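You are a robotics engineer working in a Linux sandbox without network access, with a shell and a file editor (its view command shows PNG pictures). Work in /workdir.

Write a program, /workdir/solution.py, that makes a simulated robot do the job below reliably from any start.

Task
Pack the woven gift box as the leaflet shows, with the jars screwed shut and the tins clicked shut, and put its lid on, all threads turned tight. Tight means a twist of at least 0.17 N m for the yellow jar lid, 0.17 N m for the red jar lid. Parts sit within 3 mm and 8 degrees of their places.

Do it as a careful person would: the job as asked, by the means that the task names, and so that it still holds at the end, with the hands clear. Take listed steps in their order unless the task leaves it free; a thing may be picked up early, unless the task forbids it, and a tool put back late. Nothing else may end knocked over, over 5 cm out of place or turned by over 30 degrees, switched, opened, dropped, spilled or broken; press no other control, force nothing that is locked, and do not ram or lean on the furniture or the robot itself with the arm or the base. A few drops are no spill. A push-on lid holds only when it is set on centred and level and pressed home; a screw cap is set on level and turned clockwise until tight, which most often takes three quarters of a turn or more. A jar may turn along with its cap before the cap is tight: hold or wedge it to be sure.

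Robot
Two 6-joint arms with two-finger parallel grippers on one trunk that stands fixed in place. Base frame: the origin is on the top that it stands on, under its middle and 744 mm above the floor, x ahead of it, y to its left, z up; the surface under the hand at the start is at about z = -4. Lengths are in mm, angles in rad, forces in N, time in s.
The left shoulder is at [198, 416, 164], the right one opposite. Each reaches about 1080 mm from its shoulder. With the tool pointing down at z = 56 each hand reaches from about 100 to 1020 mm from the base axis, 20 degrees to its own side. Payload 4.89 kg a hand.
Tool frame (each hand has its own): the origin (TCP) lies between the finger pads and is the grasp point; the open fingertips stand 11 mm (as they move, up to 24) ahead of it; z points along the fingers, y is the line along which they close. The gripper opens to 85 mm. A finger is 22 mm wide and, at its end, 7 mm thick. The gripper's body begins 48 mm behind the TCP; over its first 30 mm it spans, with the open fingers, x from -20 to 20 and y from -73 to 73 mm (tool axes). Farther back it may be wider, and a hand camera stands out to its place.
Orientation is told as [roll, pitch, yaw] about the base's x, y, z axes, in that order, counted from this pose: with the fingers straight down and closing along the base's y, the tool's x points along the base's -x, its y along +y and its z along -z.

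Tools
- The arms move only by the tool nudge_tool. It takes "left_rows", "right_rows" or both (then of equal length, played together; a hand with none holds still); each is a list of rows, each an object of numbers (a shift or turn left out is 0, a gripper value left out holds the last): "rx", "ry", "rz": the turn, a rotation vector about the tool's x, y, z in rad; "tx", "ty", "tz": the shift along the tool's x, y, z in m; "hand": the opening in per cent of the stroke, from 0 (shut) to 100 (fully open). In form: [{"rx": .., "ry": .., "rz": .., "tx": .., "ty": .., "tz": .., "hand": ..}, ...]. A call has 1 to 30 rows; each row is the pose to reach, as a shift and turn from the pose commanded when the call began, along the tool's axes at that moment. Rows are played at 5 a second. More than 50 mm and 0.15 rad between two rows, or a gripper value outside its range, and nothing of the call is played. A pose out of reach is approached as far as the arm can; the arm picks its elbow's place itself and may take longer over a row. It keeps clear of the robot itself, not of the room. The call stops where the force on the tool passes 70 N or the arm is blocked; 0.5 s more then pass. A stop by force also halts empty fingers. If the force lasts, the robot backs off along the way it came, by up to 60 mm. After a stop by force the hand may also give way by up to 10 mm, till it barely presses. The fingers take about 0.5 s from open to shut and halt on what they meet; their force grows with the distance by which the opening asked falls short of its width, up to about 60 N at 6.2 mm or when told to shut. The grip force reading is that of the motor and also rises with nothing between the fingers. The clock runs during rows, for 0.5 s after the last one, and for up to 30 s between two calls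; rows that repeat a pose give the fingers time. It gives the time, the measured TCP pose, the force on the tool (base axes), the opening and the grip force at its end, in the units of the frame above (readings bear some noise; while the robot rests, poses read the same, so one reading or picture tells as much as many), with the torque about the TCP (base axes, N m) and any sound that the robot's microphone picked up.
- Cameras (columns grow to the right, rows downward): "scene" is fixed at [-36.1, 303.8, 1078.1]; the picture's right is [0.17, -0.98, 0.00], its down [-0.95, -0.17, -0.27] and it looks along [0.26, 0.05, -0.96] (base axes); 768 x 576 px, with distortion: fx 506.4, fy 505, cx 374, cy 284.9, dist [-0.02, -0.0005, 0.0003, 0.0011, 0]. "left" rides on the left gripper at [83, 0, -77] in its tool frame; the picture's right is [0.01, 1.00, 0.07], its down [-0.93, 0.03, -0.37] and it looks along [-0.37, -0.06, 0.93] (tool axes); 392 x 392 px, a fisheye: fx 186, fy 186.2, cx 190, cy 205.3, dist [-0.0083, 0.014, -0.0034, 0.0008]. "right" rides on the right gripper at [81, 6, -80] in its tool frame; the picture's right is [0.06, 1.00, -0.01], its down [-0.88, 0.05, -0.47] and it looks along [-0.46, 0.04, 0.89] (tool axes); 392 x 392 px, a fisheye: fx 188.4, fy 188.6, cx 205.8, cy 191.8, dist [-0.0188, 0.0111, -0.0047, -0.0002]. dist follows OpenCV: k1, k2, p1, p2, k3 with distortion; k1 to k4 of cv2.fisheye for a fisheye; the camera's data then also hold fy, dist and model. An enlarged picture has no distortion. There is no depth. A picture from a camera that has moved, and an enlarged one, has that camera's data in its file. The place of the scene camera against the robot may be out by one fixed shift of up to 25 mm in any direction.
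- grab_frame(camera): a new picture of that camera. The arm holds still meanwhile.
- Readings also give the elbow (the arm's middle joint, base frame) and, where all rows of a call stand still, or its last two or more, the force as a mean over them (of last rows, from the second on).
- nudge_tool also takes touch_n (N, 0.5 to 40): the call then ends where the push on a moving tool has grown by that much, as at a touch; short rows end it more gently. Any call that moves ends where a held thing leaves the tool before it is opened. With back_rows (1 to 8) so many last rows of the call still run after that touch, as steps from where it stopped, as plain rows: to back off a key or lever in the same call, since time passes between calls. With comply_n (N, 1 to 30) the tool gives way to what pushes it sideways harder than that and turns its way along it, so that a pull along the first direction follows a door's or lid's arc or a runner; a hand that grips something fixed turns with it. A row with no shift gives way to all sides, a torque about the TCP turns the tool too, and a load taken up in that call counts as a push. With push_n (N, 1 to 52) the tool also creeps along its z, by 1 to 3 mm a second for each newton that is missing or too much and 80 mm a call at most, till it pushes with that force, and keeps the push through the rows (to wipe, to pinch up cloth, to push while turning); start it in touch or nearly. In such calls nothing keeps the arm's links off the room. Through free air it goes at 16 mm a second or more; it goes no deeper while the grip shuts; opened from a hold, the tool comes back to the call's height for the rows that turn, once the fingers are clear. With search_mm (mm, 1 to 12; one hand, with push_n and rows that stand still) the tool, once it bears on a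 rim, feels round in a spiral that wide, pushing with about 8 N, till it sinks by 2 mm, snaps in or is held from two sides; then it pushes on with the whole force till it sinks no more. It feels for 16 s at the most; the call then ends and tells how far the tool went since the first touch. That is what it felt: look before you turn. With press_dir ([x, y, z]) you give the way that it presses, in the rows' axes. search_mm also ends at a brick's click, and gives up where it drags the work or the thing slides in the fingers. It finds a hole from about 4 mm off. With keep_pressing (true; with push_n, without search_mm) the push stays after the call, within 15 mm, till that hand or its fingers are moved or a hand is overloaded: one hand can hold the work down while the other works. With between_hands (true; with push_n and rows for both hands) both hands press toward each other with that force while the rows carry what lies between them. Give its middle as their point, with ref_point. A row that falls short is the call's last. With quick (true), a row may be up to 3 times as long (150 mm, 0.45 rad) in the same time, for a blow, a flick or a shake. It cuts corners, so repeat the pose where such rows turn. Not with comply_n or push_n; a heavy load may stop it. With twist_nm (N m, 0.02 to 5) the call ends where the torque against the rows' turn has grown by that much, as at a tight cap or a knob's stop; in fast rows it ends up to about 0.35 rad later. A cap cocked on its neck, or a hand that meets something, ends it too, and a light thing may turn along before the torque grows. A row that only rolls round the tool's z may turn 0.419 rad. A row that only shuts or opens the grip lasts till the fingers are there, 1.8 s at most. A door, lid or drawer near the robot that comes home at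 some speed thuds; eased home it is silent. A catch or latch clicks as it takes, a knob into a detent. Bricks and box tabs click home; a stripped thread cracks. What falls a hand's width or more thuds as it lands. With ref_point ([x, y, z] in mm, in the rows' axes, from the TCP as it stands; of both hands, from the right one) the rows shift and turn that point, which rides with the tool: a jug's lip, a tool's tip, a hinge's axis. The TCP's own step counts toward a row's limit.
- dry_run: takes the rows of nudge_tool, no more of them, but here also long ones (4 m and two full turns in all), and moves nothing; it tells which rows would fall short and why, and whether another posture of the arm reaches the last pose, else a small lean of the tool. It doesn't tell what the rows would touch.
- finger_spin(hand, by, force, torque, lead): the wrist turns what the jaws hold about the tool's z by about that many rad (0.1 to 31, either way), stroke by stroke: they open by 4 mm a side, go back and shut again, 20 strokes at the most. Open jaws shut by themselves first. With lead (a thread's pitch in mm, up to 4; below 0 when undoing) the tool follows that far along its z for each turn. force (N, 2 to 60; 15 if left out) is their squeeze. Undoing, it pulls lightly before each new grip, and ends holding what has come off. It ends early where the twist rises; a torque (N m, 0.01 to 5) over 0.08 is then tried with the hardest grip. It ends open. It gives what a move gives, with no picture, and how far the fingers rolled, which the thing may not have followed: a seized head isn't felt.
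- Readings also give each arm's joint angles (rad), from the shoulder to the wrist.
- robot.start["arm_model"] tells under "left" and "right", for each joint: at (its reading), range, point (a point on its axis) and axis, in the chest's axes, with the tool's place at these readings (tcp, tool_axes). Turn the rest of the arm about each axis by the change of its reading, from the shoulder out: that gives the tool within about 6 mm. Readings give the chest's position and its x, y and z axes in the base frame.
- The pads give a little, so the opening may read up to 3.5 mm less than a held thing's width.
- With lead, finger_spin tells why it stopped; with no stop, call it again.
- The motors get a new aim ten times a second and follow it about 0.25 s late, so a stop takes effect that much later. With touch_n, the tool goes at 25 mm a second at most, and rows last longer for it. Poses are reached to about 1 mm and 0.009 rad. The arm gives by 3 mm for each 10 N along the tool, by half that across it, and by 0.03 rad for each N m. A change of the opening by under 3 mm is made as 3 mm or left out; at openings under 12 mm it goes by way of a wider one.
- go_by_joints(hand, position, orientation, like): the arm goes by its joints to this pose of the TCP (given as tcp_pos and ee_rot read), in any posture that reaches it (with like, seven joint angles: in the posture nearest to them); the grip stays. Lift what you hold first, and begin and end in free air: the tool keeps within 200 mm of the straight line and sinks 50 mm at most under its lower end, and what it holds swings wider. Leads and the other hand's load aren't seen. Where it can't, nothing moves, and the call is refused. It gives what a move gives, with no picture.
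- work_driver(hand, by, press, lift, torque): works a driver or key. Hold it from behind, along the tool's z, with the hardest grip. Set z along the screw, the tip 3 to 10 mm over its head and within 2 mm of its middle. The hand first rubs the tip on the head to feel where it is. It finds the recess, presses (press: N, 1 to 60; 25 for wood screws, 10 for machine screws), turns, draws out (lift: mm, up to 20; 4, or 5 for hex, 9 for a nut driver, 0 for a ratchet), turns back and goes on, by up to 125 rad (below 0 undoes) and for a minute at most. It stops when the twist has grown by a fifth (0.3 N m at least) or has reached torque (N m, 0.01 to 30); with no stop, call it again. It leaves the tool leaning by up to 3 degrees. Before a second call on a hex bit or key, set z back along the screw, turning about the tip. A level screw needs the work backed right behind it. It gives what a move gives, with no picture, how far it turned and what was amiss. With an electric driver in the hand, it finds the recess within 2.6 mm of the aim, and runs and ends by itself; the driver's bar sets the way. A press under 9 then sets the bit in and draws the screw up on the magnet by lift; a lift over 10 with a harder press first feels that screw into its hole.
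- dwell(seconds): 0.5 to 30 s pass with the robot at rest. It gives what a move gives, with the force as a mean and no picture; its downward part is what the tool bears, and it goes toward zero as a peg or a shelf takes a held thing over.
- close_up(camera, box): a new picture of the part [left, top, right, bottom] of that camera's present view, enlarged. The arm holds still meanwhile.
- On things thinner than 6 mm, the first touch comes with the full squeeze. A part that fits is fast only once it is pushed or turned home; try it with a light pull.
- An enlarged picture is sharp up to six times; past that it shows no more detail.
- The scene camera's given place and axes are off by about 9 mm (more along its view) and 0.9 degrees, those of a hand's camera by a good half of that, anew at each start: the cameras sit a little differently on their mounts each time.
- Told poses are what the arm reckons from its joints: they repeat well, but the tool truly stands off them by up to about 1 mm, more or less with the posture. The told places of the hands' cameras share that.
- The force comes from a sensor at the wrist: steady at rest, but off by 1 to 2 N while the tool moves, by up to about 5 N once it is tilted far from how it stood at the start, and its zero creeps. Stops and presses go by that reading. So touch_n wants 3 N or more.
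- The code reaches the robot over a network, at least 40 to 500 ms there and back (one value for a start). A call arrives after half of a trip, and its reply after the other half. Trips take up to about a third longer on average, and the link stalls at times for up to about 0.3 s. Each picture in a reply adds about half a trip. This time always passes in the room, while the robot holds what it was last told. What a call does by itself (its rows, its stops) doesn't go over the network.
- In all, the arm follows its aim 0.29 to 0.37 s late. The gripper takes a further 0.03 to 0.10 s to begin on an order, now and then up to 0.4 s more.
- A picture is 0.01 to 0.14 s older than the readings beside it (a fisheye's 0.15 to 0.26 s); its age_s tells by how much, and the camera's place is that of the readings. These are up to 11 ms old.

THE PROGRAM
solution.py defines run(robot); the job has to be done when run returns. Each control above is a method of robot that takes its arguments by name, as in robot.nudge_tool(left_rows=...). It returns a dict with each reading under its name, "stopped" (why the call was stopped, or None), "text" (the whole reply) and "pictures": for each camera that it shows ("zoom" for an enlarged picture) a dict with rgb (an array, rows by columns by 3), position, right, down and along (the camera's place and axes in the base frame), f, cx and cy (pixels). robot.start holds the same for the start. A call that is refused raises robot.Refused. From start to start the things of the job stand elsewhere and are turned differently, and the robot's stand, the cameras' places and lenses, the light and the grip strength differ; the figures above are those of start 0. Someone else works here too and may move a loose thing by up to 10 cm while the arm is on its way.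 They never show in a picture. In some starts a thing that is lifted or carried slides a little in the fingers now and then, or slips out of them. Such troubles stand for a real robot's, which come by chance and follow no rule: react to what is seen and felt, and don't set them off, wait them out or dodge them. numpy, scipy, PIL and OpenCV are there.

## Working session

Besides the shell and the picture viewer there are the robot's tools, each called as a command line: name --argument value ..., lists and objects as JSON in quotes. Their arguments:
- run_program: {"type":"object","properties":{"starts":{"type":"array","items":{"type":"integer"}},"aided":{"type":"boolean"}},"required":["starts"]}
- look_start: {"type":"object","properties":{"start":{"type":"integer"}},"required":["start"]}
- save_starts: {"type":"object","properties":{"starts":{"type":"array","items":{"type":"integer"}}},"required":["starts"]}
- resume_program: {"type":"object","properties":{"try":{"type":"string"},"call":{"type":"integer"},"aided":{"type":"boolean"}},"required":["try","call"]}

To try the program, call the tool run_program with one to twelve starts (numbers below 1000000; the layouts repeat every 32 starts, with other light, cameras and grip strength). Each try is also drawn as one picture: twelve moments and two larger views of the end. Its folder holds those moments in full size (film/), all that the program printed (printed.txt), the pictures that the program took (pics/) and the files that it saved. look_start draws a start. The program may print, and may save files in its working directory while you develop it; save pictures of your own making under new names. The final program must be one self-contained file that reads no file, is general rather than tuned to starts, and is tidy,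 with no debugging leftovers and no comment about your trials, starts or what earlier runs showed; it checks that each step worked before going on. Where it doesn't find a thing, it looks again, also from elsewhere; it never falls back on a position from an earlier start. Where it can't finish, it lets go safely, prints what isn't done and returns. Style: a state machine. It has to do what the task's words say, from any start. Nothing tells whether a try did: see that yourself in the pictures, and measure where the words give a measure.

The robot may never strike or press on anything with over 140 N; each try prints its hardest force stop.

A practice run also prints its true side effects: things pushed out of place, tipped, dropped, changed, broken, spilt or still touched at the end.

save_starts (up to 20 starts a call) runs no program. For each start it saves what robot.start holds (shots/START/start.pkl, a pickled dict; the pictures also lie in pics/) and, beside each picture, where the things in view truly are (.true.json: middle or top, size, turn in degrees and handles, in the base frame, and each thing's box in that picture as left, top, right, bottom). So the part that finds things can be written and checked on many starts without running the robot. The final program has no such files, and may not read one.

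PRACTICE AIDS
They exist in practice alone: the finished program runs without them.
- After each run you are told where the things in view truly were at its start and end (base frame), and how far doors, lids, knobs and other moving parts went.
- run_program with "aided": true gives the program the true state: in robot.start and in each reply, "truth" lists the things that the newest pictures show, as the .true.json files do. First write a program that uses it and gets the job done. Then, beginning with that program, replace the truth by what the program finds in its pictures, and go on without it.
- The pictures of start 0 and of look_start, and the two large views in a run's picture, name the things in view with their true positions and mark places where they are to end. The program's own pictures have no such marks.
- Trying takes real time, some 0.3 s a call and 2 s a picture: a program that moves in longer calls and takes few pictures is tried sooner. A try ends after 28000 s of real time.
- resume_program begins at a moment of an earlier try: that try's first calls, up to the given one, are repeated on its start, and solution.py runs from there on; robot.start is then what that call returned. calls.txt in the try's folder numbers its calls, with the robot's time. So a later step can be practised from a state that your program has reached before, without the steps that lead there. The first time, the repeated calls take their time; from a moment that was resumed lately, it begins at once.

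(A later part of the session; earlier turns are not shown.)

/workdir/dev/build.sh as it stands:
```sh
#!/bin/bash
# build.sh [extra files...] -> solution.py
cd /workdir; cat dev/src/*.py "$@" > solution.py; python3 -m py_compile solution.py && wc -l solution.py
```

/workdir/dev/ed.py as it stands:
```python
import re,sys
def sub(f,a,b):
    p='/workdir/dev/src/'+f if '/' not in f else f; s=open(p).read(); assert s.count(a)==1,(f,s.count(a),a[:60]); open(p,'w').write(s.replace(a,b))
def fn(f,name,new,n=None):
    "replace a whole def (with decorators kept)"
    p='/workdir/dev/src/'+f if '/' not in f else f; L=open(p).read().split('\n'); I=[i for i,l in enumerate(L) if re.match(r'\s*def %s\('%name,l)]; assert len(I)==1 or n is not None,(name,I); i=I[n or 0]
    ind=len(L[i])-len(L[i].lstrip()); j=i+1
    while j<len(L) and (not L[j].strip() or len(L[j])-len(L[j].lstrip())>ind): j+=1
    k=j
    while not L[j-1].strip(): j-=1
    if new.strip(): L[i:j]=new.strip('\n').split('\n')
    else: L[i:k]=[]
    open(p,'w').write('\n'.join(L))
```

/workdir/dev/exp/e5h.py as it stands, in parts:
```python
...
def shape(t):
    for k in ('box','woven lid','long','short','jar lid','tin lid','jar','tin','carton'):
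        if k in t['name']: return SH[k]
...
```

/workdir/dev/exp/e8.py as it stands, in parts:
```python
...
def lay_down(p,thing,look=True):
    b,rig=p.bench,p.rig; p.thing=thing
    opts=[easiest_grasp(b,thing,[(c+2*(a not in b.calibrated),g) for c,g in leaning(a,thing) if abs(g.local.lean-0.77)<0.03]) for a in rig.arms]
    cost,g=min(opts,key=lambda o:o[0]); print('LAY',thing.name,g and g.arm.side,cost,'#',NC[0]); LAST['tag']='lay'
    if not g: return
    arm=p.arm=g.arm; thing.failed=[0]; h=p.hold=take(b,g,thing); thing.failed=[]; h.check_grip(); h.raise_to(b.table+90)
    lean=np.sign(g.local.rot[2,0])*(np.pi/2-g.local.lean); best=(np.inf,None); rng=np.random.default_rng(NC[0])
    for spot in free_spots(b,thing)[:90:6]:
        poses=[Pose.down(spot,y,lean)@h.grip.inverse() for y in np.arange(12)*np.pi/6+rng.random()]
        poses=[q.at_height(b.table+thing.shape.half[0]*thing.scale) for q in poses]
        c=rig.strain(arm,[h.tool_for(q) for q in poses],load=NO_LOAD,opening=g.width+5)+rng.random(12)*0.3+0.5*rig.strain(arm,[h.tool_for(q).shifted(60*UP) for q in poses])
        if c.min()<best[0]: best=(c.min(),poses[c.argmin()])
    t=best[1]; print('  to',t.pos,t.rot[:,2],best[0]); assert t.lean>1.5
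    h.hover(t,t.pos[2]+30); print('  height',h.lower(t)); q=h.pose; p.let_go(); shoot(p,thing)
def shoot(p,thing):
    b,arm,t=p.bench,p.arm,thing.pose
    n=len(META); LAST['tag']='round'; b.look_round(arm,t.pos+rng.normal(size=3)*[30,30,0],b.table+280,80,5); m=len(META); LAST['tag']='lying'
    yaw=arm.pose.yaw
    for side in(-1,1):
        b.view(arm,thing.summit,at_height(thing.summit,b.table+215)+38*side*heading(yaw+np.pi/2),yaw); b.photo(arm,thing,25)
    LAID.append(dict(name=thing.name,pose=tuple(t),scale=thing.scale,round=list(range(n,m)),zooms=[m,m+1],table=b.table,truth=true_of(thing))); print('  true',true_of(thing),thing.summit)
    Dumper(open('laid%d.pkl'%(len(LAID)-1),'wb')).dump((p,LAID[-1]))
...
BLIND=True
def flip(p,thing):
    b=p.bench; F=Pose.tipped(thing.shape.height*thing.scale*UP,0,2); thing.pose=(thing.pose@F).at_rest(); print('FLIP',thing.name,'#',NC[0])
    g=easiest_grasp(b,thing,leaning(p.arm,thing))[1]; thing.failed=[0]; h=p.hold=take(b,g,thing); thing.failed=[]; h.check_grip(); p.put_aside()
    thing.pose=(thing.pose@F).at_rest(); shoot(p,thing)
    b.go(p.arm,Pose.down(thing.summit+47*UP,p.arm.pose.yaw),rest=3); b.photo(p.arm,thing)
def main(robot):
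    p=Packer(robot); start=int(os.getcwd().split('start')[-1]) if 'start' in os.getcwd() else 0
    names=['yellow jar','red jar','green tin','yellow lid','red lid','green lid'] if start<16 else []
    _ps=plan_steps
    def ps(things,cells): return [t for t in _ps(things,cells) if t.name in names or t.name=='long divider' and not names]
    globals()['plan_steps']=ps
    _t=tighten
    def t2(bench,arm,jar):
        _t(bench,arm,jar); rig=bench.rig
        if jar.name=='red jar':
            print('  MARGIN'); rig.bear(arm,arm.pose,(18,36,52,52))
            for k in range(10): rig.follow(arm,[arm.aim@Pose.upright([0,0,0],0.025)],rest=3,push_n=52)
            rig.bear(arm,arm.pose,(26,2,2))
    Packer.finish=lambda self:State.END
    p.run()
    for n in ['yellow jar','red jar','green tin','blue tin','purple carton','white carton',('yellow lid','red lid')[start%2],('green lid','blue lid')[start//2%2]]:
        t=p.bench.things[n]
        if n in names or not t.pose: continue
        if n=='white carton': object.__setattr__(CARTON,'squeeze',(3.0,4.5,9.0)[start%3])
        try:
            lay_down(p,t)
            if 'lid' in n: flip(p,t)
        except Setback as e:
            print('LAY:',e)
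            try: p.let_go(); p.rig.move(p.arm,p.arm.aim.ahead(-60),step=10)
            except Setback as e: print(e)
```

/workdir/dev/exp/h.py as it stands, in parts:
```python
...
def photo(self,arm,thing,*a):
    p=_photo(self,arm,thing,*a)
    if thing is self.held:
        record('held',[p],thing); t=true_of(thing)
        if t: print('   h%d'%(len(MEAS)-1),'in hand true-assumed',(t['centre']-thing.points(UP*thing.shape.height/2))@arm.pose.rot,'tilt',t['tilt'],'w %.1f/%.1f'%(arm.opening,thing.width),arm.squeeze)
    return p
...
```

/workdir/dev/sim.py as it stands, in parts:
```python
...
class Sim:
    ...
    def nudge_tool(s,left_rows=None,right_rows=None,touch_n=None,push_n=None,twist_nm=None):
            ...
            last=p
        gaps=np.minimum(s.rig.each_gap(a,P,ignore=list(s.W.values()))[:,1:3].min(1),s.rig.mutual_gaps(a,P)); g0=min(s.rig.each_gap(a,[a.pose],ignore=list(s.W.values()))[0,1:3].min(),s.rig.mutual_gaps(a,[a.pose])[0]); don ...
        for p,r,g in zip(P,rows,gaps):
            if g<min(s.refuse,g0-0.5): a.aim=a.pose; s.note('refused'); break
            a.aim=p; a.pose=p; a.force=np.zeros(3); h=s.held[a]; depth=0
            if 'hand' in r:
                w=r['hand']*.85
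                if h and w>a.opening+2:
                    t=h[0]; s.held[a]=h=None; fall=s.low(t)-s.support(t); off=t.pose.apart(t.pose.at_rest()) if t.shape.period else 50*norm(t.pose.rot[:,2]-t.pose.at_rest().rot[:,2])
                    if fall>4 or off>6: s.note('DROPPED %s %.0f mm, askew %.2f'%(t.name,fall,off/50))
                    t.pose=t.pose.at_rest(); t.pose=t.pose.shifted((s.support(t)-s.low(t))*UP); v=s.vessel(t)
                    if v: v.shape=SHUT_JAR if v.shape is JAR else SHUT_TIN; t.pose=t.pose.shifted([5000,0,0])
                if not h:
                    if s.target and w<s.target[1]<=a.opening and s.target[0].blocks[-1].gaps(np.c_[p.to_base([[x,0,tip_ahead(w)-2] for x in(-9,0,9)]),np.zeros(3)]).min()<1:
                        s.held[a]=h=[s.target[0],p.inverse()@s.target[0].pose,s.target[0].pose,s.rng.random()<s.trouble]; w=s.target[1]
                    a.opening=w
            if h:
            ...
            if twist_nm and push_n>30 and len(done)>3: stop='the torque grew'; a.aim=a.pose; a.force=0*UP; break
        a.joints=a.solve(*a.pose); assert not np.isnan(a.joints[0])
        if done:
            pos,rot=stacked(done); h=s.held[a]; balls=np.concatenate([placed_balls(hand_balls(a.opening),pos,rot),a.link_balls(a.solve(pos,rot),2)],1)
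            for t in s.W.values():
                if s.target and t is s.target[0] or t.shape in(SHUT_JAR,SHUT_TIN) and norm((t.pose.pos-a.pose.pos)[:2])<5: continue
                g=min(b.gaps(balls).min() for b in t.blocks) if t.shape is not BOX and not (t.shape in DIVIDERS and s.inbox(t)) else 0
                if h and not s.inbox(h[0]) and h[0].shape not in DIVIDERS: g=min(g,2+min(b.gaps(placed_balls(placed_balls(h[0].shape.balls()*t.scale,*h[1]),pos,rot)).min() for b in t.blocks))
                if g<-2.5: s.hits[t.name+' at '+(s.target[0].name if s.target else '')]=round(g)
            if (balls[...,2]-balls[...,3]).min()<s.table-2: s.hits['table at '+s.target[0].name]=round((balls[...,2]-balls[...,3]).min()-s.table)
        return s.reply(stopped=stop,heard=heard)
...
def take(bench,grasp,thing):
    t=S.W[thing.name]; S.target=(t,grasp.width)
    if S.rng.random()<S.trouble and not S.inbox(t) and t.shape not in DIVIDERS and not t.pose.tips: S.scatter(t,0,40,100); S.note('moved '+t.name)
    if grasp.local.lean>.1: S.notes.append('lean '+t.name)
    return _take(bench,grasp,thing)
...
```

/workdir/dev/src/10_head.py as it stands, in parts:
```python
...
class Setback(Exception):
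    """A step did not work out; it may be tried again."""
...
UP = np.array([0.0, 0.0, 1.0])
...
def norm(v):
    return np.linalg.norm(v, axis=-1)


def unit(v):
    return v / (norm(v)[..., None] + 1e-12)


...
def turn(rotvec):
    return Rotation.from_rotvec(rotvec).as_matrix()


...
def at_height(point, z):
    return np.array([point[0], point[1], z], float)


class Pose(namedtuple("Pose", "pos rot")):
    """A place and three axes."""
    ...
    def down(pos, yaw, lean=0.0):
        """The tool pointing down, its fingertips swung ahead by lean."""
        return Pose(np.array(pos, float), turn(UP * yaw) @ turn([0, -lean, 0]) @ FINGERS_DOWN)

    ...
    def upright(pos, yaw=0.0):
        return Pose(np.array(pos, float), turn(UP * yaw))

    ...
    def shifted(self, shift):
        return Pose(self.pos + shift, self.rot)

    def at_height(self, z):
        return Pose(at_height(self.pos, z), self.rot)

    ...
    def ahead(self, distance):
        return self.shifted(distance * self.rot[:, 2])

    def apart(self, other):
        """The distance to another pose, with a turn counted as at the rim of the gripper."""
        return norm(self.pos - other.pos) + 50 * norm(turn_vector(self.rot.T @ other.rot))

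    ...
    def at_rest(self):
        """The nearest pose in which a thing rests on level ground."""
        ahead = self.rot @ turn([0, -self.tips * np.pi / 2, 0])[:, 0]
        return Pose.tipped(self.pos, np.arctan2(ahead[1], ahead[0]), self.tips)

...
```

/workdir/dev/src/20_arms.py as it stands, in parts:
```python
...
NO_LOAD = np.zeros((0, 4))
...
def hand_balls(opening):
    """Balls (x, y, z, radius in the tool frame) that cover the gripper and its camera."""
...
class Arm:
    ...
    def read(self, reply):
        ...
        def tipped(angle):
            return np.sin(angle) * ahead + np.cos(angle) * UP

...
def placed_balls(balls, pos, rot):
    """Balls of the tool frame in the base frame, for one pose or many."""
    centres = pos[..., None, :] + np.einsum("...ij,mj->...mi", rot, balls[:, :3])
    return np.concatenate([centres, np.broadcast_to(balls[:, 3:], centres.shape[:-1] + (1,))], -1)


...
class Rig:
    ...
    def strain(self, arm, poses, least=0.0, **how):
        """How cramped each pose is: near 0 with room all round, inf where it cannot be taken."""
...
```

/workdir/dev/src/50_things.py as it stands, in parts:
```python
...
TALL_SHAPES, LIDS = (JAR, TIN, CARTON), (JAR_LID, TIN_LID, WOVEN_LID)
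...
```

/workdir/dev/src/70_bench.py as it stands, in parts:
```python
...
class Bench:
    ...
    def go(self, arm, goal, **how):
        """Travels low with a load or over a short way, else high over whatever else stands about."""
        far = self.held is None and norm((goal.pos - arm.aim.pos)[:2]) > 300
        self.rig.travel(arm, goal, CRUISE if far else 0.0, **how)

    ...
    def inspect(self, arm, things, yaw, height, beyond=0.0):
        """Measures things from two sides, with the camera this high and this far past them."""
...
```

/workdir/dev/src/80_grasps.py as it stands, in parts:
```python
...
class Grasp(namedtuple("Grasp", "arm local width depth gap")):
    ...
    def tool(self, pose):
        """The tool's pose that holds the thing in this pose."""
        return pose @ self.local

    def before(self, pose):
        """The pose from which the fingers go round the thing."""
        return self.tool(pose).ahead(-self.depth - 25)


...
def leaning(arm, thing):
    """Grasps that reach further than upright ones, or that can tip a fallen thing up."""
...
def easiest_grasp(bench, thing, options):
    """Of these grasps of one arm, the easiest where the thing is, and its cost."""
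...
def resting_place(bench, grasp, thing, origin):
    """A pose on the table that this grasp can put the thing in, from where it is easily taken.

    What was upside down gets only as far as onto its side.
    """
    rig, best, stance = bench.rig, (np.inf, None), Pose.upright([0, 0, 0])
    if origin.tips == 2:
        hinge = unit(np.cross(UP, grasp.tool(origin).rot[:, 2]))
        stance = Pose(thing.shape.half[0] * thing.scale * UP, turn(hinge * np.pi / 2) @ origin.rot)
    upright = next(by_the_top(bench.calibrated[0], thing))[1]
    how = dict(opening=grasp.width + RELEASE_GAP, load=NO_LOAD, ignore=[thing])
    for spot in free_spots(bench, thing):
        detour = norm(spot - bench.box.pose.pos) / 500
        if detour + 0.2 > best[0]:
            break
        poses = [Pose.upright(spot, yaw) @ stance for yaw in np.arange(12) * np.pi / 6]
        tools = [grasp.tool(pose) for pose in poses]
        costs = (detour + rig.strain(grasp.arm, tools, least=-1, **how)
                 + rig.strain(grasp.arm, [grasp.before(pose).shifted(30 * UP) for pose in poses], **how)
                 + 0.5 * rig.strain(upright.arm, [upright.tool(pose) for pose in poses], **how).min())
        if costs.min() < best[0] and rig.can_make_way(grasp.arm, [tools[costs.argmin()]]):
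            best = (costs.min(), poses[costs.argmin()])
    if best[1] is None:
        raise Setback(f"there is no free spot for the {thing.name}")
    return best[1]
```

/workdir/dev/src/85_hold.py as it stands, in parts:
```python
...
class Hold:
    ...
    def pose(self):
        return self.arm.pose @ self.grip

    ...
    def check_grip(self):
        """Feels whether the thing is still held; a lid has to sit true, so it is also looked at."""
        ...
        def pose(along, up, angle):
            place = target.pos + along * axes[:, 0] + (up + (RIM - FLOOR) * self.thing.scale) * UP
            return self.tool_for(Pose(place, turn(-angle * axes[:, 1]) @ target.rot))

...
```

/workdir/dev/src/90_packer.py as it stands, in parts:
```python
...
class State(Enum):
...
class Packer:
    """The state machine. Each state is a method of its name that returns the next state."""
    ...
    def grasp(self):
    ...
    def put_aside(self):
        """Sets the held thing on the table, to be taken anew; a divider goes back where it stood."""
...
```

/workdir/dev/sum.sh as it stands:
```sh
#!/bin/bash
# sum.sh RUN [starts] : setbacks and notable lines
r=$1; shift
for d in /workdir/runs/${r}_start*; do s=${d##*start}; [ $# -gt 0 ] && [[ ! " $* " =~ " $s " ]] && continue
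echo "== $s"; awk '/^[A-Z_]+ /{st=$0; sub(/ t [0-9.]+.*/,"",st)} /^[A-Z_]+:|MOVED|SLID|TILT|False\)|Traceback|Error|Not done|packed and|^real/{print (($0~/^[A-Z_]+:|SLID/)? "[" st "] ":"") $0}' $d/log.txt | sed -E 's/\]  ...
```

```bash
cd /workdir && sed -i "s/if g<-2.5: s.hits/if g<-2.5 and not (s.target and s.vessel(s.target[0]) is t): s.hits/" dev/sim.py && sed -i 's/@h.grip.inverse() for/@h.grip for/' dev/exp/e8.py && python3 - <<'E'
s=open('/workdir/dev/exp/e8.py').read()
pre='''
META=[];LAST={};NC=[0]
def true_of(t): return S.W[t.name].pose.tips
class Dumper:
    def __init__(s,f): pass
    def dump(s,o): pass
os.makedirs('/tmp/x_start17',exist_ok=True); 
_open=open
def open(f,*a): return _open('/tmp/x.pkl' if f.startswith('laid') else f,*a)
os.getcwd=lambda:'/tmp/x_start17'
'''
open('/tmp/e8sim.py','w').write(pre+s)
E
timeout 500 python3 dev/sim.py "[16,17,18,19,20,22]" 0 /tmp/e8sim.py; grep -E "LAY|FLIP|true|SIM" /tmp/sim/17.txt | cut -c1-100
```

```text
16 FAIL 604 cpu 12 {'lean yellow jar': 1, 'lean red jar': 1, 'lean green tin': 1, 'lean blue tin': 1, 'lean purple carton': 1, 'DROPPED purple carton -3 mm, askew 3.14': 1, 'lean white carton': 1, 'lean red lid': 1}  {'LAY: the right camera cannot look at [361. 607.  11.]': 1, 'CRASH: Traceback (most recent call last):': 1} CRASH: Traceback (most recent call last):
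  File "<string>", line 40, in flip
  File "/workdir/dev/sim.py", line 134, in take
    t=S.W[thing.name]; S.target=(t,grasp.width)
                                   ^^^^^^^^^^^
AttributeError: 'NoneType' object has no attribute 'width'


17 FAIL 614 cpu 24 {'lean yellow jar': 1, 'lean red jar': 1, 'lean green tin': 1, 'lean blue tin': 1, 'lean purple carton': 1, 'DROPPED purple carton -3 mm, askew 1.57': 1, 'lean white carton': 1, 'DROPPED white carton -3 mm, askew 1.57': 1, 'lean red lid': 1} {'purple carton at yellow jar': -4} {'LAY: the right camera cannot look at [567. 523.  15.]': 1, 'CRASH: Traceback (most recent call last):': 1} CRASH: Traceback (most recent call last):
  File "<string>", line 40, in flip
  File "/workdir/dev/sim.py", line 134, in take
    t=S.W[thing.name]; S.target=(t,grasp.width)
                                   ^^^^^^^^^^^
AttributeError: 'NoneType' object has no attribute 'width'


19 FAIL 590 cpu 11 {'lean yellow jar': 1, 'lean red jar': 1, 'lean green tin': 1, 'lean blue tin': 1, 'lean purple carton': 1, 'lean white carton': 1, 'lean red lid': 1}  {'CRASH: Traceback (most recent call last):': 1} CRASH: Traceback (most recent call last):
  File "<string>", line 40, in flip
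  File "/workdir/dev/sim.py", line 134, in take
    t=S.W[thing.name]; S.target=(t,grasp.width)
                                   ^^^^^^^^^^^
AttributeError: 'NoneType' object has no attribute 'width'


18 FAIL 728 cpu 26 {'lean yellow jar': 1, 'lean red jar': 1, 'lean green tin': 1, 'lean blue tin': 1, 'lean purple carton': 1, 'DROPPED purple carton -3 mm, askew 3.14': 1, 'lean white carton': 1, 'DROPPED white carton -3 mm, askew 3.14': 1, 'lean red lid': 2, 'aside red lid': 1, 'lean green lid': 1}  {'CRASH: Traceback (most recent call last):': 1} CRASH: Traceback (most recent call last):
  File "<string>", line 40, in flip
  File "/workdir/dev/sim.py", line 134, in take
    t=S.W[thing.name]; S.target=(t,grasp.width)
                                   ^^^^^^^^^^^
AttributeError: 'NoneType' object has no attribute 'width'


22 FAIL 629 cpu 12 {'lean yellow jar': 1, 'lean red jar': 1, 'lean green tin': 1, 'lean blue tin': 1, 'lean purple carton': 1, 'DROPPED purple carton -3 mm, askew 1.57': 1, 'lean white carton': 1, 'DROPPED white carton -3 mm, askew 1.57': 1, 'lean red lid': 1}  {'CRASH: Traceback (most recent call last):': 1} CRASH: Traceback (most recent call last):
  File "<string>", line 40, in flip
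  File "/workdir/dev/sim.py", line 134, in take
    t=S.W[thing.name]; S.target=(t,grasp.width)
                                   ^^^^^^^^^^^
AttributeError: 'NoneType' object has no attribute 'width'


20 FAIL 692 cpu 26 {'lean yellow jar': 1, 'lean red jar': 1, 'lean green tin': 1, 'lean blue tin': 1, 'lean purple carton': 1, 'DROPPED purple carton -3 mm, askew 1.57': 1, 'lean white carton': 1, 'DROPPED white carton -3 mm, askew 1.57': 1, 'lean red lid': 2, 'aside red lid': 1, 'DROPPED red lid 44 mm, askew 0.00': 1, 'lean green lid': 1}  {'LAY: the right camera cannot look at [526. 556.   9.]': 1, 'LAY: there is no free spot for the red lid': 1, 'CRASH: Traceback (most recent call last):': 1} CRASH: Traceback (most recent call last):
  File "<string>", line 40, in flip
  File "/workdir/dev/sim.py", line 134, in take
    t=S.W[thing.name]; S.target=(t,grasp.width)
                                   ^^^^^^^^^^^
AttributeError: 'NoneType' object has no attribute 'width'


LAY yellow jar left 3.3495014284848463 # 0
  true 1 [  93.17 -165.5    39.21]
LAY red jar right 1.133744919253136 # 0
  true 1 [ 606.5  -149.17   39.21]
LAY green tin right 1.220721801592829 # 0
  true 1 [ 693.78 -251.4    37.2 ]
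LAY blue tin right 1.163246031664759 # 0
  true 1 [476.38  45.36  37.2 ]
LAY purple carton right 1.9928910101846184 # 0
   SIM DROPPED purple carton -3 mm, askew 1.57
  true 1 [ 290.41 -224.46   35.19]
LAY white carton right 1.1380879928797019 # 0
   SIM DROPPED white carton -3 mm, askew 1.57
LAY: the right camera cannot look at [567. 523.  15.]
LAY red lid right 1.6055594284317887 # 0
  true 1 [386.02 527.61  36.2 ]
FLIP red lid # 0
```

```bash
cd /workdir && cat > /tmp/p.py <<'E'
exec(open('dev/ed.py').read())
sub('80_grasps.py','''        costs = (detour + rig.strain(grasp.arm, tools, least=-1, **how)
                 + rig.strain(grasp.arm, [grasp.before(pose).shifted(30 * UP) for pose in poses], **how)
                 + 0.5 * rig.strain(upright.arm, [upright.tool(pose) for pose in poses], **how).min())
''','''        costs = (rig.strain(grasp.arm, tools, least=-1, **how)
                 + rig.strain(grasp.arm, [grasp.before(pose).shifted(30 * UP) for pose in poses], **how))
        if origin.tips == 2:
            costs += detour + np.roll(costs, len(poses) // 2)
        else:
            costs += detour + 0.5 * rig.strain(upright.arm, list(map(upright.tool, poses)), **how).min()
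''')
sub('80_grasps.py','What was upside down gets only as far as onto its side.','What was upside down gets only as far as onto its side, to be taken from the other way round.')
sub('dev/sim.py',"off=t.pose.apart(t.pose.at_rest()) if t.shape.period else 50*","off=50*")
fn('dev/exp/e8.py','flip','''
def flip(p,thing):
    b=p.bench; p.thing=thing; F=Pose.tipped(thing.shape.height*thing.scale*UP,0,2); print('FLIP',thing.name,'#',NC[0]); LAST['tag']='flip'
    for stage in range(2):
        believed=(thing.pose@F).at_rest()
        cost,g=min((easiest_grasp(b,replace(thing,pose=believed),[(c+(a not in b.calibrated),g) for c,g in leaning(a,replace(thing,pose=believed))]) for a in p.rig.arms if not setattr(b,'held',thing)),key=lambda o:o[0]); b.held=None
        if not g: raise Setback('no grasp')
        p.arm=g.arm
        if not stage: b.inspect(p.arm,[thing],g.tool(believed).yaw,b.table+215)
        thing.pose=(thing.pose@F).at_rest(); thing.failed=[0]; h=p.hold=take(b,g,thing); thing.failed=[]; h.check_grip(); p.put_aside()
        thing.pose=(thing.pose@F).at_rest(); shoot(p,thing)
    b.go(p.arm,Pose.down(thing.summit+47*UP,p.arm.pose.yaw),rest=3); b.photo(p.arm,thing)
''')
sub('dev/exp/e8.py',"[:90:6]","[:150:10]")
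sub('dev/exp/e8.py',"+rng.random(12)*0.3","+rng.random(12)*0.3+(norm(spot-arm.base)>850)")
sub('dev/exp/e8.py',"or t.name=='long divider' and not names]","]")
sub('dev/exp/e8.py',"    Packer.finish=lambda self:State.END\n","    Packer.finish=lambda self:State.END\n    if not names: Packer.read_leaflet=Packer.finish\n")
sub('dev/exp/e8.py',"""            lay_down(p,t)
            if 'lid' in n: flip(p,t)""","            (flip if 'lid' in n else lay_down)(p,t)")
E
python3 /tmp/p.py; (head -10 /tmp/e8sim.py; cat dev/exp/e8.py) > /tmp/e8s.py; V=1 timeout 500 python3 dev/sim.py "[16,17,18,19,20,22]" 0 /tmp/e8s.py | sed "s/'lean yellow jar.*white carton': 1//"; grep -E "FLIP|true|SIM" /tmp/sim/17.txt | cut -c1-100 | tail -6
```

```text
16 FAIL 568 cpu 14 {, 'lean red lid': 1, 'aside red lid': 1, 'DROPPED red lid 49 mm, askew 0.00': 1, 'lean green lid': 1, 'aside green lid': 1, 'DROPPED green lid 49 mm, askew 0.00': 1} {'woven lid at green tin': -16} {'LAY: there is no free spot for the red lid': 1, 'LAY: there is no free spot for the green lid': 1} 
17 FAIL 674 cpu 16 {, 'lean red lid': 2, 'aside red lid': 2, 'lean green lid': 2, 'aside green lid': 2}  {'LAY: the right arm fell short of [ 222. -323.  201.] (the rows fell sh': 1} 
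18 FAIL 553 cpu 13 {, 'lean red lid': 1, 'aside red lid': 1, 'DROPPED red lid 52 mm, askew 0.00': 1, 'lean green lid': 1, 'aside green lid': 1, 'DROPPED green lid 52 mm, askew 0.00': 1}  {'LAY: there is no free spot for the red lid': 1, 'LAY: there is no free spot for the green lid': 1} 
19 FAIL 522 cpu 11 {, 'lean red lid': 1, 'aside red lid': 1, 'DROPPED red lid 51 mm, askew 0.00': 1, 'lean green lid': 1, 'aside green lid': 1, 'DROPPED green lid 51 mm, askew 0.00': 1}  {'LAY: there is no free spot for the red lid': 1, 'LAY: there is no free spot for the green lid': 1} 
22 FAIL 573 cpu 12 {, 'lean red lid': 1, 'aside red lid': 1, 'DROPPED red lid 49 mm, askew 0.00': 1, 'lean green lid': 1, 'aside green lid': 1, 'DROPPED green lid 49 mm, askew 0.00': 1}  {'LAY: there is no free spot for the red lid': 1, 'LAY: there is no free spot for the green lid': 1} 
20 FAIL 568 cpu 14 {, 'lean red lid': 1, 'aside red lid': 1, 'DROPPED red lid 49 mm, askew 0.00': 1, 'lean green lid': 1, 'aside green lid': 1, 'DROPPED green lid 49 mm, askew 0.00': 1}  {'LAY: there is no free spot for the red lid': 1, 'LAY: there is no free spot for the green lid': 1} 
FLIP red lid # 0
  true 1 [  50.96 -116.7    36.2 ]
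  true 2 [130.   -90.    10.07]
FLIP green lid # 0
  true 1 [391.55 517.13  37.2 ]
  true 2 [418.   366.    10.07]
```

```bash
cd /workdir && cat > /tmp/p.py <<'E'
exec(open('dev/ed.py').read())
fn('80_grasps.py','leaning','''
def next_stance(grasp, thing, pose):
    """How this grasp can set down a thing found in this pose; upside down, only onto its side."""
    if pose.tips < 2:
        return Pose.upright([0, 0, 0])
    hinge = unit(np.cross(UP, grasp.tool(pose).rot[:, 2]))
    return Pose(thing.shape.half[0] * thing.scale * UP, turn(hinge * np.pi / 2) @ pose.rot)


def leaning(arm, thing):
    """Grasps that reach further than upright ones, or that can tip a fallen thing up."""
    shape, tips = thing.shape, thing.pose.tips
    leans = np.outer((0.62, 0.79, 0.95) if tips else (0.25, 0.5, 0.75), (1, -1)).ravel()
    for cost, grasp in (by_the_waist if shape in TALL_SHAPES else by_the_top)(arm, thing, leans):
        if tips == 2:
            grasp = grasp._replace(local=Pose.tipped(shape.height * thing.scale * UP, 0, 2) @ grasp.local)
        first = grasp.tool(thing.pose)
        if first.rot[2, 2] < 0 and abs(first.rot[2, 1]) < 0.6:
            last = grasp.tool(next_stance(grasp, thing, thing.pose))
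            balls = placed_balls(hand_balls(grasp.width), *last)
            if (balls[:, 2] > balls[:, 3]).all():
                yield cost + 1.5 * max(first.lean, last.lean) + abs(first.rot[2, 1]), grasp
''')
sub('80_grasps.py','''    """A pose on the table that this grasp can put the thing in, from where it is easily taken.

    What was upside down gets only as far as onto its side, to be taken from the other way round.
    """
    rig, best, stance = bench.rig, (np.inf, None), Pose.upright([0, 0, 0])
    if origin.tips == 2:
        hinge = unit(np.cross(UP, grasp.tool(origin).rot[:, 2]))
        stance = Pose(thing.shape.half[0] * thing.scale * UP, turn(hinge * np.pi / 2) @ origin.rot)
''','''    """A pose on the table that this grasp can put the thing in, from where it is easily taken."""
    rig, best, stance = bench.rig, (np.inf, None), next_stance(grasp, thing, origin)
''')
sub('80_grasps.py','''        if origin.tips == 2:
            costs +=''','''        if stance.tips:           # the hand will have to come from the opposite side
            costs +=''')
E
python3 /tmp/p.py; V=1 timeout 500 python3 dev/sim.py "[16,17,18,19,20,22]" 0 /tmp/e8s.py | sed "s/'lean yellow jar.*white carton': 1//"
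```

```text
16 FAIL 732 cpu 20 {, 'lean red lid': 2, 'aside red lid': 2, 'lean green lid': 2, 'aside green lid': 2} {'woven lid at green tin': -16}  
17 FAIL 685 cpu 28 {, 'lean red lid': 2, 'aside red lid': 2, 'lean green lid': 2, 'aside green lid': 2}  {'LAY: the right arm fell short of [ 222. -323.  201.] (the rows fell sh': 1} 
18 FAIL 717 cpu 18 {, 'lean red lid': 2, 'aside red lid': 2, 'lean green lid': 2, 'aside green lid': 2} {'first short divider at red lid': -3}  
19 FAIL 683 cpu 16 {, 'lean red lid': 2, 'aside red lid': 2, 'lean green lid': 2, 'aside green lid': 2}   
20 FAIL 738 cpu 17 {, 'lean red lid': 2, 'aside red lid': 2, 'lean green lid': 2, 'aside green lid': 2} {'long divider at red lid': -8}  
22 FAIL 769 cpu 25 {, 'lean red lid': 2, 'aside red lid': 2, 'lean green lid': 2, 'aside green lid': 2}   
```

```bash
cd /workdir && python3 - <<'E'
exec(open('dev/ed.py').read())
sub('dev/exp/e8.py',"poses=[q.at_height(","poses=[q.shifted(spot-q.ahead(36).pos).at_height(")
sub('dev/exp/e8.py',"load=NO_LOAD,opening=g.width+5)","least=-9,opening=g.width+5)")
E
dev/build.sh dev/exp/h.py dev/exp/e8.py; grep -hE "FASTEN|twist_nm=0.26|snap|=> \[\(" runs/024_start[35]/log.txt | sed -E 's/lean \[[^]]*\] //; s/\(right hand\): the torque grew by the amount asked/TQ/' | cut -c1-110
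```

```text
2424 solution.py
   => [('yellow jar', [-1, -1]), ('red jar', [1, -1]), ('green tin', [-1, 1])]
   => [('yellow jar', [1.28, 0.3, 0.0], True)]
   => [('red jar', [0.32, -0.29, 0.0], True)]
   => [('green tin', [0.75, -0.38, 0.0], True)]
FASTEN yellow lid right # 173 t 368.3
    # 185 push_n=52 twist_nm=0.26   [260.9 101.7  99.1] yaw 2.43 F [ 1  0 52] T 0.02 w 26.3
   => [('yellow jar', [2.89, -0.09, 0.0], False)]
   => [('yellow jar', [0.81, 0.56, 0.0], True)]
FASTEN red lid right # 237 t 509.6
    # 249 push_n=52 twist_nm=0.26   [280.8  -7.4  98.9] yaw 2.29 F [ 2  1 53] T 0.0 w 26.0
   => [('red jar', [0.73, 0.19, 0.0], True)]
FASTEN green lid right # 281 t 617.6
    # 290 push_n=36  snap [317.1 108.9  98.1] yaw 2.88 F [ 1  1 34] T 0.0 w 28.3
   => [('green tin', [0.65, -0.67, 0.0], True)]
   => [('yellow jar', [-1, -1]), ('red jar', [1, -1]), ('green tin', [-1, 1])]
   => [('yellow jar', [0.52, -0.3, 0.0], True)]
   => [('red jar', [0.83, -0.47, 0.0], True)]
   => [('green tin', [0.19, -0.91, 0.0], True)]
FASTEN yellow lid left # 219 t 469.3
    # 233 push_n=52 twist_nm=0.26 row 18 (left hand): the torque grew by the amount asked  [297.0 265.4 102.3]
   => [('yellow jar', [0.64, -0.38, 0.0], True)]
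FASTEN red lid left # 267 t 600.2
    # 279 push_n=52 twist_nm=0.26 row 19 (left hand): the torque grew by the amount asked  [289.6 153.0 102.3]
   => [('red jar', [1.79, -0.29, 0.0], False)]
   => [('red jar', [0.91, -0.14, 0.0], True)]
FASTEN green lid left # 343 t 743.4
    # 353 push_n=45  snap [354.5 261.4 101.0] yaw 0.27 F [ 1 -1 45] T 0.01 w 28.3
   => [('green tin', [0.88, -0.65, 0.0], True)]
```

run_program --starts '[16,17,18,19,20,22]' --aided true

```text
start 16: the program ran to its end; ended at 807 s after 357 calls; force stops 0; side effects: none; picture: runs/025_start16/film.png
truly, at the start (base frame, mm): woven gift box middle [344.0, 145.0, 15.0], turned -99.0 degrees; woven lid middle [365.0, -77.0, 31.0], turned -104.0 degrees; long divider middle [512.0, 124.0, 16.0], turned 89.0 degrees; short divider middle [448.0, 125.0, 16.0], turned -92.0 degrees; short divider middle [480.0, 125.0, 16.0], turned 89.0 degrees; yellow turmeric jar middle [275.0, 314.0, 26.0], turned -136.0 degrees; red ginger jar middle [251.0, -23.0, 26.0], turned 55.0 degrees; green fingerroot tin middle [188.0, 65.0, 26.0], turned 97.0 degrees; blue galangal tin middle [527.0, 353.0, 26.0], turned -82.0 degrees; white tea carton middle [354.0, 429.0, 27.0], turned 95.0 degrees; purple tea carton middle [494.0, 469.0, 27.0], turned -149.0 degrees; yellow jar lid middle [402.0, 277.0, -1.0], turned -103.0 degrees; red jar lid middle [228.0, 392.0, -1.0], turned -1.0 degrees; green tin lid middle [420.0, 500.0, -1.0], turned -81.0 degrees; blue tin lid middle [242.0, 165.0, -1.0], turned 154.0 degrees; rhizome middle [348.0, 744.0, 3.0], turned 74.0 degrees
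truly, at the end (base frame, mm): woven gift box middle [344.0, 145.0, 15.0], turned -99.0 degrees; woven lid middle [366.0, -77.0, 31.0], turned -104.0 degrees; long divider middle [512.0, 124.0, 16.0], turned 89.0 degrees; short divider middle [448.0, 125.0, 16.0], turned -92.0 degrees; short divider middle [480.0, 125.0, 16.0], turned 89.0 degrees; yellow turmeric jar middle [489.0, -111.0, 12.0], turned 31.0 degrees; red ginger jar middle [179.0, -189.0, 12.0], turned -178.0 degrees; green fingerroot tin middle [152.0, 104.0, 12.0], turned -126.0 degrees; blue galangal tin middle [103.0, -114.0, 11.0], turned -100.0 degrees; white tea carton middle [128.0, 7.0, 11.0], turned 56.0 degrees; purple tea carton middle [494.0, 469.0, 27.0], turned -149.0 degrees; yellow jar lid middle [334.0, 384.0, -1.0], turned 65.0 degrees; red jar lid middle [228.0, 392.0, -1.0], turned -1.0 degrees; green tin lid middle [466.0, 269.0, -1.0], turned -121.0 degrees; blue tin lid middle [242.0, 165.0, -1.0], turned 154.0 degrees; slotted holder middle [480.0, 125.0, 1.0], turned -91.0 degrees

start 17: the program ran to its end; ended at 737 s after 303 calls; force stops 0; side effects: gift fingerroot lid on the floor; gift lemongrass broken; picture: runs/025_start17/film.png
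truly, at the start (base frame, mm): woven gift box middle [256.0, 48.0, 20.0], turned -78.0 degrees; woven lid middle [442.0, -137.0, 37.0], turned 103.0 degrees; long divider middle [486.0, 240.0, 21.0], turned 98.0 degrees; short divider middle [418.0, 230.0, 21.0], turned -81.0 degrees; short divider middle [452.0, 235.0, 21.0], turned -81.0 degrees; yellow turmeric jar middle [186.0, 369.0, 31.0], turned -49.0 degrees; red ginger jar middle [236.0, -314.0, 31.0], turned -6.0 degrees; green fingerroot tin middle [246.0, 201.0, 31.0], turned -30.0 degrees; blue galangal tin middle [344.0, 352.0, 31.0], turned -106.0 degrees; white tea carton middle [440.0, 446.0, 32.0], turned 26.0 degrees; purple tea carton middle [315.0, -144.0, 32.0], turned 90.0 degrees; yellow jar lid middle [309.0, 275.0, 2.0], turned 25.0 degrees; red jar lid middle [308.0, 432.0, 2.0], turned 6.0 degrees; green tin lid middle [170.0, 472.0, 2.0], turned -86.0 degrees; blue tin lid middle [119.0, 223.0, 2.0], turned 168.0 degrees; leaflet middle [628.0, 134.0, 125.0], turned -85.0 degrees
truly, at the end (base frame, mm): woven gift box middle [256.0, 48.0, 20.0], turned -78.0 degrees; woven lid middle [442.0, -137.0, 37.0], turned 103.0 degrees; long divider middle [486.0, 240.0, 21.0], turned 98.0 degrees; short divider middle [418.0, 230.0, 21.0], turned -81.0 degrees; short divider middle [452.0, 235.0, 21.0], turned -81.0 degrees; yellow turmeric jar middle [82.0, -138.0, 16.0], turned 89.0 degrees; red ginger jar middle [188.0, -209.0, 16.0], turned -57.0 degrees; green fingerroot tin middle [370.0, -257.0, 16.0], turned -101.0 degrees; blue galangal tin middle [12.0, -234.0, 16.0], turned -111.0 degrees; white tea carton middle [440.0, 447.0, 32.0], turned 26.0 degrees; purple tea carton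 middle [314.0, -144.0, 32.0], turned 91.0 degrees; yellow jar lid middle [309.0, 275.0, 2.0], turned 25.0 degrees; red jar lid middle [222.0, -230.0, 15.0], turned 45.0 degrees; blue tin lid middle [119.0, 223.0, 2.0], turned 168.0 degrees; ring burr middle [248.0, -397.0, 7.0], turned -76.0 degrees; cone burr middle [425.0, -320.0, 14.0], turned -69.0 degrees

start 18: the program ran to its end; ended at 797 s after 348 calls; force stops 0; side effects: mill leaflet was pushed out of place; picture: runs/025_start18/film.png
truly, at the start (base frame, mm): woven gift box middle [288.0, 37.0, 17.0], turned 98.0 degrees; woven lid middle [378.0, -291.0, 35.0], turned -97.0 degrees; long divider middle [480.0, -18.0, 18.0], turned 89.0 degrees; short divider middle [410.0, -17.0, 18.0], turned 89.0 degrees; short divider middle [445.0, -17.0, 18.0], turned 89.0 degrees; yellow turmeric jar middle [339.0, -127.0, 29.0], turned -105.0 degrees; red ginger jar middle [330.0, 385.0, 29.0], turned 126.0 degrees; green fingerroot tin middle [142.0, 139.0, 29.0], turned -129.0 degrees; blue galangal tin middle [220.0, -111.0, 29.0], turned 144.0 degrees; white tea carton middle [177.0, -212.0, 30.0], turned 47.0 degrees; purple tea carton middle [378.0, 307.0, 30.0], turned -25.0 degrees; yellow jar lid middle [481.0, 144.0, -1.0], turned 173.0 degrees; red jar lid middle [449.0, 264.0, -1.0], turned 116.0 degrees; green tin lid middle [398.0, 425.0, -1.0], turned 65.0 degrees; blue tin lid middle [102.0, 235.0, -1.0], turned -97.0 degrees; leaflet middle [626.0, 9.0, 125.0], turned -94.0 degrees
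truly, at the end (base frame, mm): woven gift box middle [288.0, 37.0, 17.0], turned 98.0 degrees; woven lid middle [384.0, -294.0, 35.0], turned -95.0 degrees; long divider middle [481.0, -21.0, 18.0], turned 89.0 degrees; short divider middle [410.0, -17.0, 18.0], turned 89.0 degrees; short divider middle [445.0, -17.0, 18.0], turned 89.0 degrees; yellow turmeric jar middle [-13.0, -163.0, 13.0], turned 111.0 degrees; red ginger jar middle [203.0, 247.0, 13.0], turned 95.0 degrees; green fingerroot tin middle [562.0, -307.0, 13.0], turned -36.0 degrees; blue galangal tin middle [155.0, -115.0, 13.0], turned -97.0 degrees; white tea carton middle [324.0, 222.0, 12.0], turned -90.0 degrees; purple tea carton middle [13.0, 126.0, 12.0], turned -80.0 degrees; yellow jar lid middle [516.0, -410.0, 12.0], turned -165.0 degrees; red jar lid middle [449.0, 264.0, -1.0], turned 116.0 degrees; green tin lid middle [398.0, 425.0, -1.0], turned 65.0 degrees; blue tin lid middle [419.0, 102.0, -1.0], turned 43.0 degrees; slotted holder middle [445.0, -17.0, 1.0], turned -91.0 degrees
truly, parts that move: yellow key slides from 0 (shut) to 2 (open) mm: -0 at the start, -0 to -0 on the way, -0 at the end

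start 19: the program ran to its end; ended at 729 s after 358 calls; force stops 0; side effects: gift ginger lid on the floor; picture: runs/025_start19/film.png
truly, at the start (base frame, mm): woven gift box middle [212.0, -38.0, 22.0], turned 85.0 degrees; woven lid middle [432.0, -258.0, 39.0], turned 70.0 degrees; long divider middle [407.0, -24.0, 23.0], turned 119.0 degrees; short divider middle [347.0, -57.0, 23.0], turned 119.0 degrees; short divider middle [377.0, -40.0, 23.0], turned 119.0 degrees; yellow turmeric jar middle [460.0, 220.0, 33.0], turned -136.0 degrees; red ginger jar middle [346.0, 222.0, 33.0], turned 78.0 degrees; green fingerroot tin middle [303.0, 448.0, 33.0], turned -167.0 degrees; blue galangal tin middle [360.0, 133.0, 33.0], turned 74.0 degrees; purple tea carton middle [469.0, -26.0, 34.0], turned -130.0 degrees; white tea carton middle [148.0, -179.0, 34.0], turned -158.0 degrees; yellow jar lid middle [353.0, 359.0, 4.0], turned -53.0 degrees; red jar lid middle [242.0, 336.0, 4.0], turned 151.0 degrees; green tin lid middle [463.0, 324.0, 4.0], turned -84.0 degrees; blue tin lid middle [530.0, 358.0, 4.0], turned 17.0 degrees; leaflet middle [645.0, 34.0, 120.0], turned -94.0 degrees
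truly, at the end (base frame, mm): woven gift box middle [212.0, -38.0, 22.0], turned 85.0 degrees; woven lid middle [432.0, -258.0, 39.0], turned 70.0 degrees; long divider middle [407.0, -24.0, 23.0], turned 119.0 degrees; short divider middle [347.0, -57.0, 23.0], turned 119.0 degrees; short divider middle [377.0, -40.0, 23.0], turned 119.0 degrees; yellow turmeric jar middle [466.0, 79.0, 18.0], turned -30.0 degrees; red ginger jar middle [250.0, 240.0, 18.0], turned -87.0 degrees; green fingerroot tin middle [58.0, 125.0, 18.0], turned 105.0 degrees; blue galangal tin middle [322.0, 125.0, 18.0], turned -97.0 degrees; purple tea carton middle [-15.0, 197.0, 17.0], turned 7.0 degrees; white tea carton middle [419.0, 174.0, 17.0], turned -57.0 degrees; yellow jar lid middle [353.0, 359.0, 4.0], turned -53.0 degrees; green tin lid middle [463.0, 324.0, 4.0], turned -84.0 degrees; blue tin lid middle [203.0, 127.0, 4.0], turned 86.0 degrees; slotted holder middle [377.0, -40.0, 6.0], turned -61.0 degrees; leaflet middle [589.0, -704.0, 120.0], turned -94.0 degrees

start 20: the program ran to its end; ended at 687 s after 291 calls; force stops 0; side effects: none; picture: runs/025_start20/film.png
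truly, at the start (base frame, mm): woven gift box middle [246.0, 39.0, 14.0], turned 108.0 degrees; woven lid middle [423.0, -298.0, 31.0], turned 168.0 degrees; long divider middle [446.0, -79.0, 15.0], turned 67.0 degrees; short divider middle [386.0, -54.0, 15.0], turned 67.0 degrees; short divider middle [416.0, -67.0, 15.0], turned 67.0 degrees; yellow turmeric jar middle [154.0, -117.0, 25.0], turned -144.0 degrees; red ginger jar middle [254.0, 222.0, 25.0], turned 50.0 degrees; green fingerroot tin middle [485.0, 348.0, 25.0], turned -72.0 degrees; blue galangal tin middle [450.0, 240.0, 25.0], turned -20.0 degrees; white tea carton middle [360.0, 364.0, 26.0], turned -144.0 degrees; purple tea carton middle [308.0, -107.0, 26.0], turned -96.0 degrees; yellow jar lid middle [590.0, 275.0, -2.0], turned 1.0 degrees; red jar lid middle [442.0, 136.0, -2.0], turned -124.0 degrees; green tin lid middle [147.0, 271.0, -2.0], turned -67.0 degrees; blue tin lid middle [304.0, 412.0, -2.0], turned -68.0 degrees; leaflet middle [633.0, 20.0, 125.0], turned -95.0 degrees
truly, at the end (base frame, mm): woven gift box middle [246.0, 39.0, 14.0], turned 108.0 degrees; woven lid middle [423.0, -298.0, 31.0], turned 168.0 degrees; long divider middle [446.0, -79.0, 15.0], turned 67.0 degrees; short divider middle [386.0, -54.0, 15.0], turned 67.0 degrees; short divider middle [416.0, -67.0, 15.0], turned 67.0 degrees; yellow turmeric jar middle [154.0, -117.0, 25.0], turned -144.0 degrees; red ginger jar middle [255.0, 221.0, 25.0], turned 52.0 degrees; green fingerroot tin middle [254.0, 319.0, 11.0], turned -149.0 degrees; blue galangal tin middle [445.0, 270.0, 10.0], turned 130.0 degrees; white tea carton middle [368.0, 177.0, 10.0], turned 38.0 degrees; purple tea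 carton middle [199.0, -111.0, 26.0], turned -96.0 degrees; yellow jar lid middle [466.0, 54.0, -2.0], turned 167.0 degrees; red jar lid middle [442.0, 136.0, -2.0], turned -124.0 degrees; green tin lid middle [216.0, -153.0, -2.0], turned 60.0 degrees; blue tin lid middle [304.0, 412.0, -2.0], turned -68.0 degrees; slotted holder middle [416.0, -67.0, 0.0], turned -113.0 degrees
truly, parts that move: yellow key slides from 0 (shut) to 2 (open) mm: -0 at the start, -0 to -0 on the way, -0 at the end

start 22: the program ran to its end; ended at 864 s after 382 calls; force stops 0; side effects: the hand isn't clear of gift long; picture: runs/025_start22/film.png
truly, at the start (base frame, mm): woven gift box middle [298.0, 137.0, 14.0], turned -78.0 degrees; woven lid middle [307.0, -124.0, 30.0], turned -150.0 degrees; long divider middle [475.0, 96.0, 15.0], turned 76.0 degrees; short divider middle [415.0, 119.0, 15.0], turned -104.0 degrees; short divider middle [446.0, 111.0, 15.0], turned 76.0 degrees; yellow turmeric jar middle [147.0, 226.0, 24.0], turned 162.0 degrees; red ginger jar middle [208.0, 440.0, 24.0], turned -82.0 degrees; green fingerroot tin middle [148.0, 104.0, 24.0], turned -70.0 degrees; blue galangal tin middle [528.0, 407.0, 24.0], turned 77.0 degrees; white tea carton middle [269.0, 301.0, 26.0], turned 90.0 degrees; purple tea carton middle [458.0, 372.0, 26.0], turned 161.0 degrees; yellow jar lid middle [453.0, 262.0, -2.0], turned 139.0 degrees; red jar lid middle [354.0, 360.0, -2.0], turned -167.0 degrees; green tin lid middle [293.0, 504.0, -2.0], turned 174.0 degrees; blue tin lid middle [227.0, 379.0, -2.0], turned -92.0 degrees; leaflet middle [609.0, 136.0, 116.0], turned -87.0 degrees
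truly, at the end (base frame, mm): woven gift box middle [298.0, 137.0, 14.0], turned -78.0 degrees; woven lid middle [307.0, -124.0, 30.0], turned -150.0 degrees; long divider middle [477.0, 104.0, 15.0], turned 75.0 degrees; short divider middle [415.0, 119.0, 15.0], turned -103.0 degrees; short divider middle [446.0, 111.0, 15.0], turned 76.0 degrees; yellow turmeric jar middle [511.0, -160.0, 11.0], turned 23.0 degrees; red ginger jar middle [517.0, 485.0, 11.0], turned -166.0 degrees; green fingerroot tin middle [341.0, -258.0, 10.0], turned 24.0 degrees; blue galangal tin middle [80.0, -213.0, 10.0], turned 151.0 degrees; white tea carton middle [611.0, -160.0, 9.0], turned 177.0 degrees; purple tea carton middle [465.0, -257.0, 9.0], turned 49.0 degrees; yellow jar lid middle [178.0, 6.0, -2.0], turned 141.0 degrees; red jar lid middle [354.0, 360.0, -2.0], turned -167.0 degrees; green tin lid middle [293.0, 504.0, -2.0], turned 174.0 degrees; blue tin lid middle [418.0, 5.0, -2.0], turned 58.0 degrees; slotted holder middle [446.0, 111.0, 0.0], turned -104.0 degrees
```

```bash
cd /workdir && dev/sum.sh 025 | grep -v MOVED | cut -c1-150; for s in 16 17 18 19 20 22; do echo "== $s"; grep -A4 -E "^LAY (white|purple)" runs/025_start$s/log.txt | grep -E "grip"; done; sed -n '/^FLIP/,$p' runs/025_start17/log.txt | cut -c1-170
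```

```text
== 16
[LAY purple carton right 1.6590726098874922 # 192] the right arm fell short of [427.0 468.0 108.0] (the rows fell short)
real 918 cpu 35 clock 806.3
== 17
[LAY green tin right 1.2082041541580633 # 132] the right arm has no free way to [-124.0  -91.0   55.0]
[LAY purple carton right 2.0240913589453378 # 181] it slipped out of the fingers
[LAY white carton right 1.1366419418889446 # 194] the fingers do not hold the white carton
[PUT_ASIDE red lid right # 225] the fingers do not hold the red lid
[PUT_ASIDE green lid left # 270] the fingers do not hold the green lid
real 873 cpu 58 clock 736.9
== 18
[LAY purple carton right 1.1444730318442575 # 191] the right arm has no free way to [-171.0   -4.0  183.0]
[PUT_ASIDE yellow lid right # 257] the right arm fell short of [ 528.0 -452.0   47.0] (the rows fell short)
real 924 cpu 63 clock 796.6
== 19
[PUT_ASIDE red lid left # 263] the fingers do not hold the red lid
real 839 cpu 32 clock 728.9
== 20
[LAY purple carton right 1.15586631538665 # 134] the fingers do not hold the purple carton
[PUT_ASIDE green lid right # 285] the green lid met something over the table
real 781 cpu 29 clock 686.5
== 22
real 969 cpu 34 clock 863.8
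== 16
   grip w 36.4/37.4 F 13 
== 17
   grip w 39.2/40.1 F 14 
   grip w 33.7/40.1 F 14 
== 18
   grip w 40.3/41.2 F 8 
   grip w 40.3/41.2 F 11 
== 19
   grip w 39.5/40.0 F 9 
   grip w 39.3/40.0 F 25 
== 20
   grip w 36.0/38.2 F 0 
   grip w 37.1/38.2 F 35 
== 22
   grip w 36.9/37.2 F 12 
   grip w 36.5/37.2 F 24 
FLIP red lid # 208
   m6 red lid [308.0 431.7  -6.0] d [-0.2  0.4 -0.8] sup 0.99 0.98 err [-0.0 -0.3 -0.5] 
   grip w 40.9/41.1 F 71 
PUT_ASIDE red lid right # 225 t 565.5
    # 229 touch_n=4 row 11 (right hand): touch  [ 220.5 -223.6   33.9] yaw -1.05 lean [ 351 -608] F [1 0 3] T 0.07 w 40.9
  true {'name': 'red jar lid', 'centre': [222.0, -230.0, 15.0], 'size': [41.0, 41.0, 15.0], 'yaw': 45.0, 'tilt': 124, 'foot_top_z': [-12.0, 42.0]} [ 230.5 -240.9   44.3]
   grip w 33.7/41.1 F 0 
LAY: the fingers do not hold the red lid
FLIP green lid # 257
   m7 green lid [170.8 472.5  -7.4] d [-0.4  0.5 -2.1] sup 0.79 0.67 err [ 0.8  0.5 -1.9] 
   grip w 41.6/42.1 F 71 
PUT_ASIDE green lid left # 270 t 663.5
    # 275   thud, thud [-74.7 171.1  22.8] yaw 2.87 lean [-679  182] F [-1  1  1] T 0.05 w 46.4
  true None [-92.8 175.9  33.9]
   grip w 34.4/42.1 F 0 
LAY: the fingers do not hold the green lid
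real 873 cpu 58 clock 736.9
```

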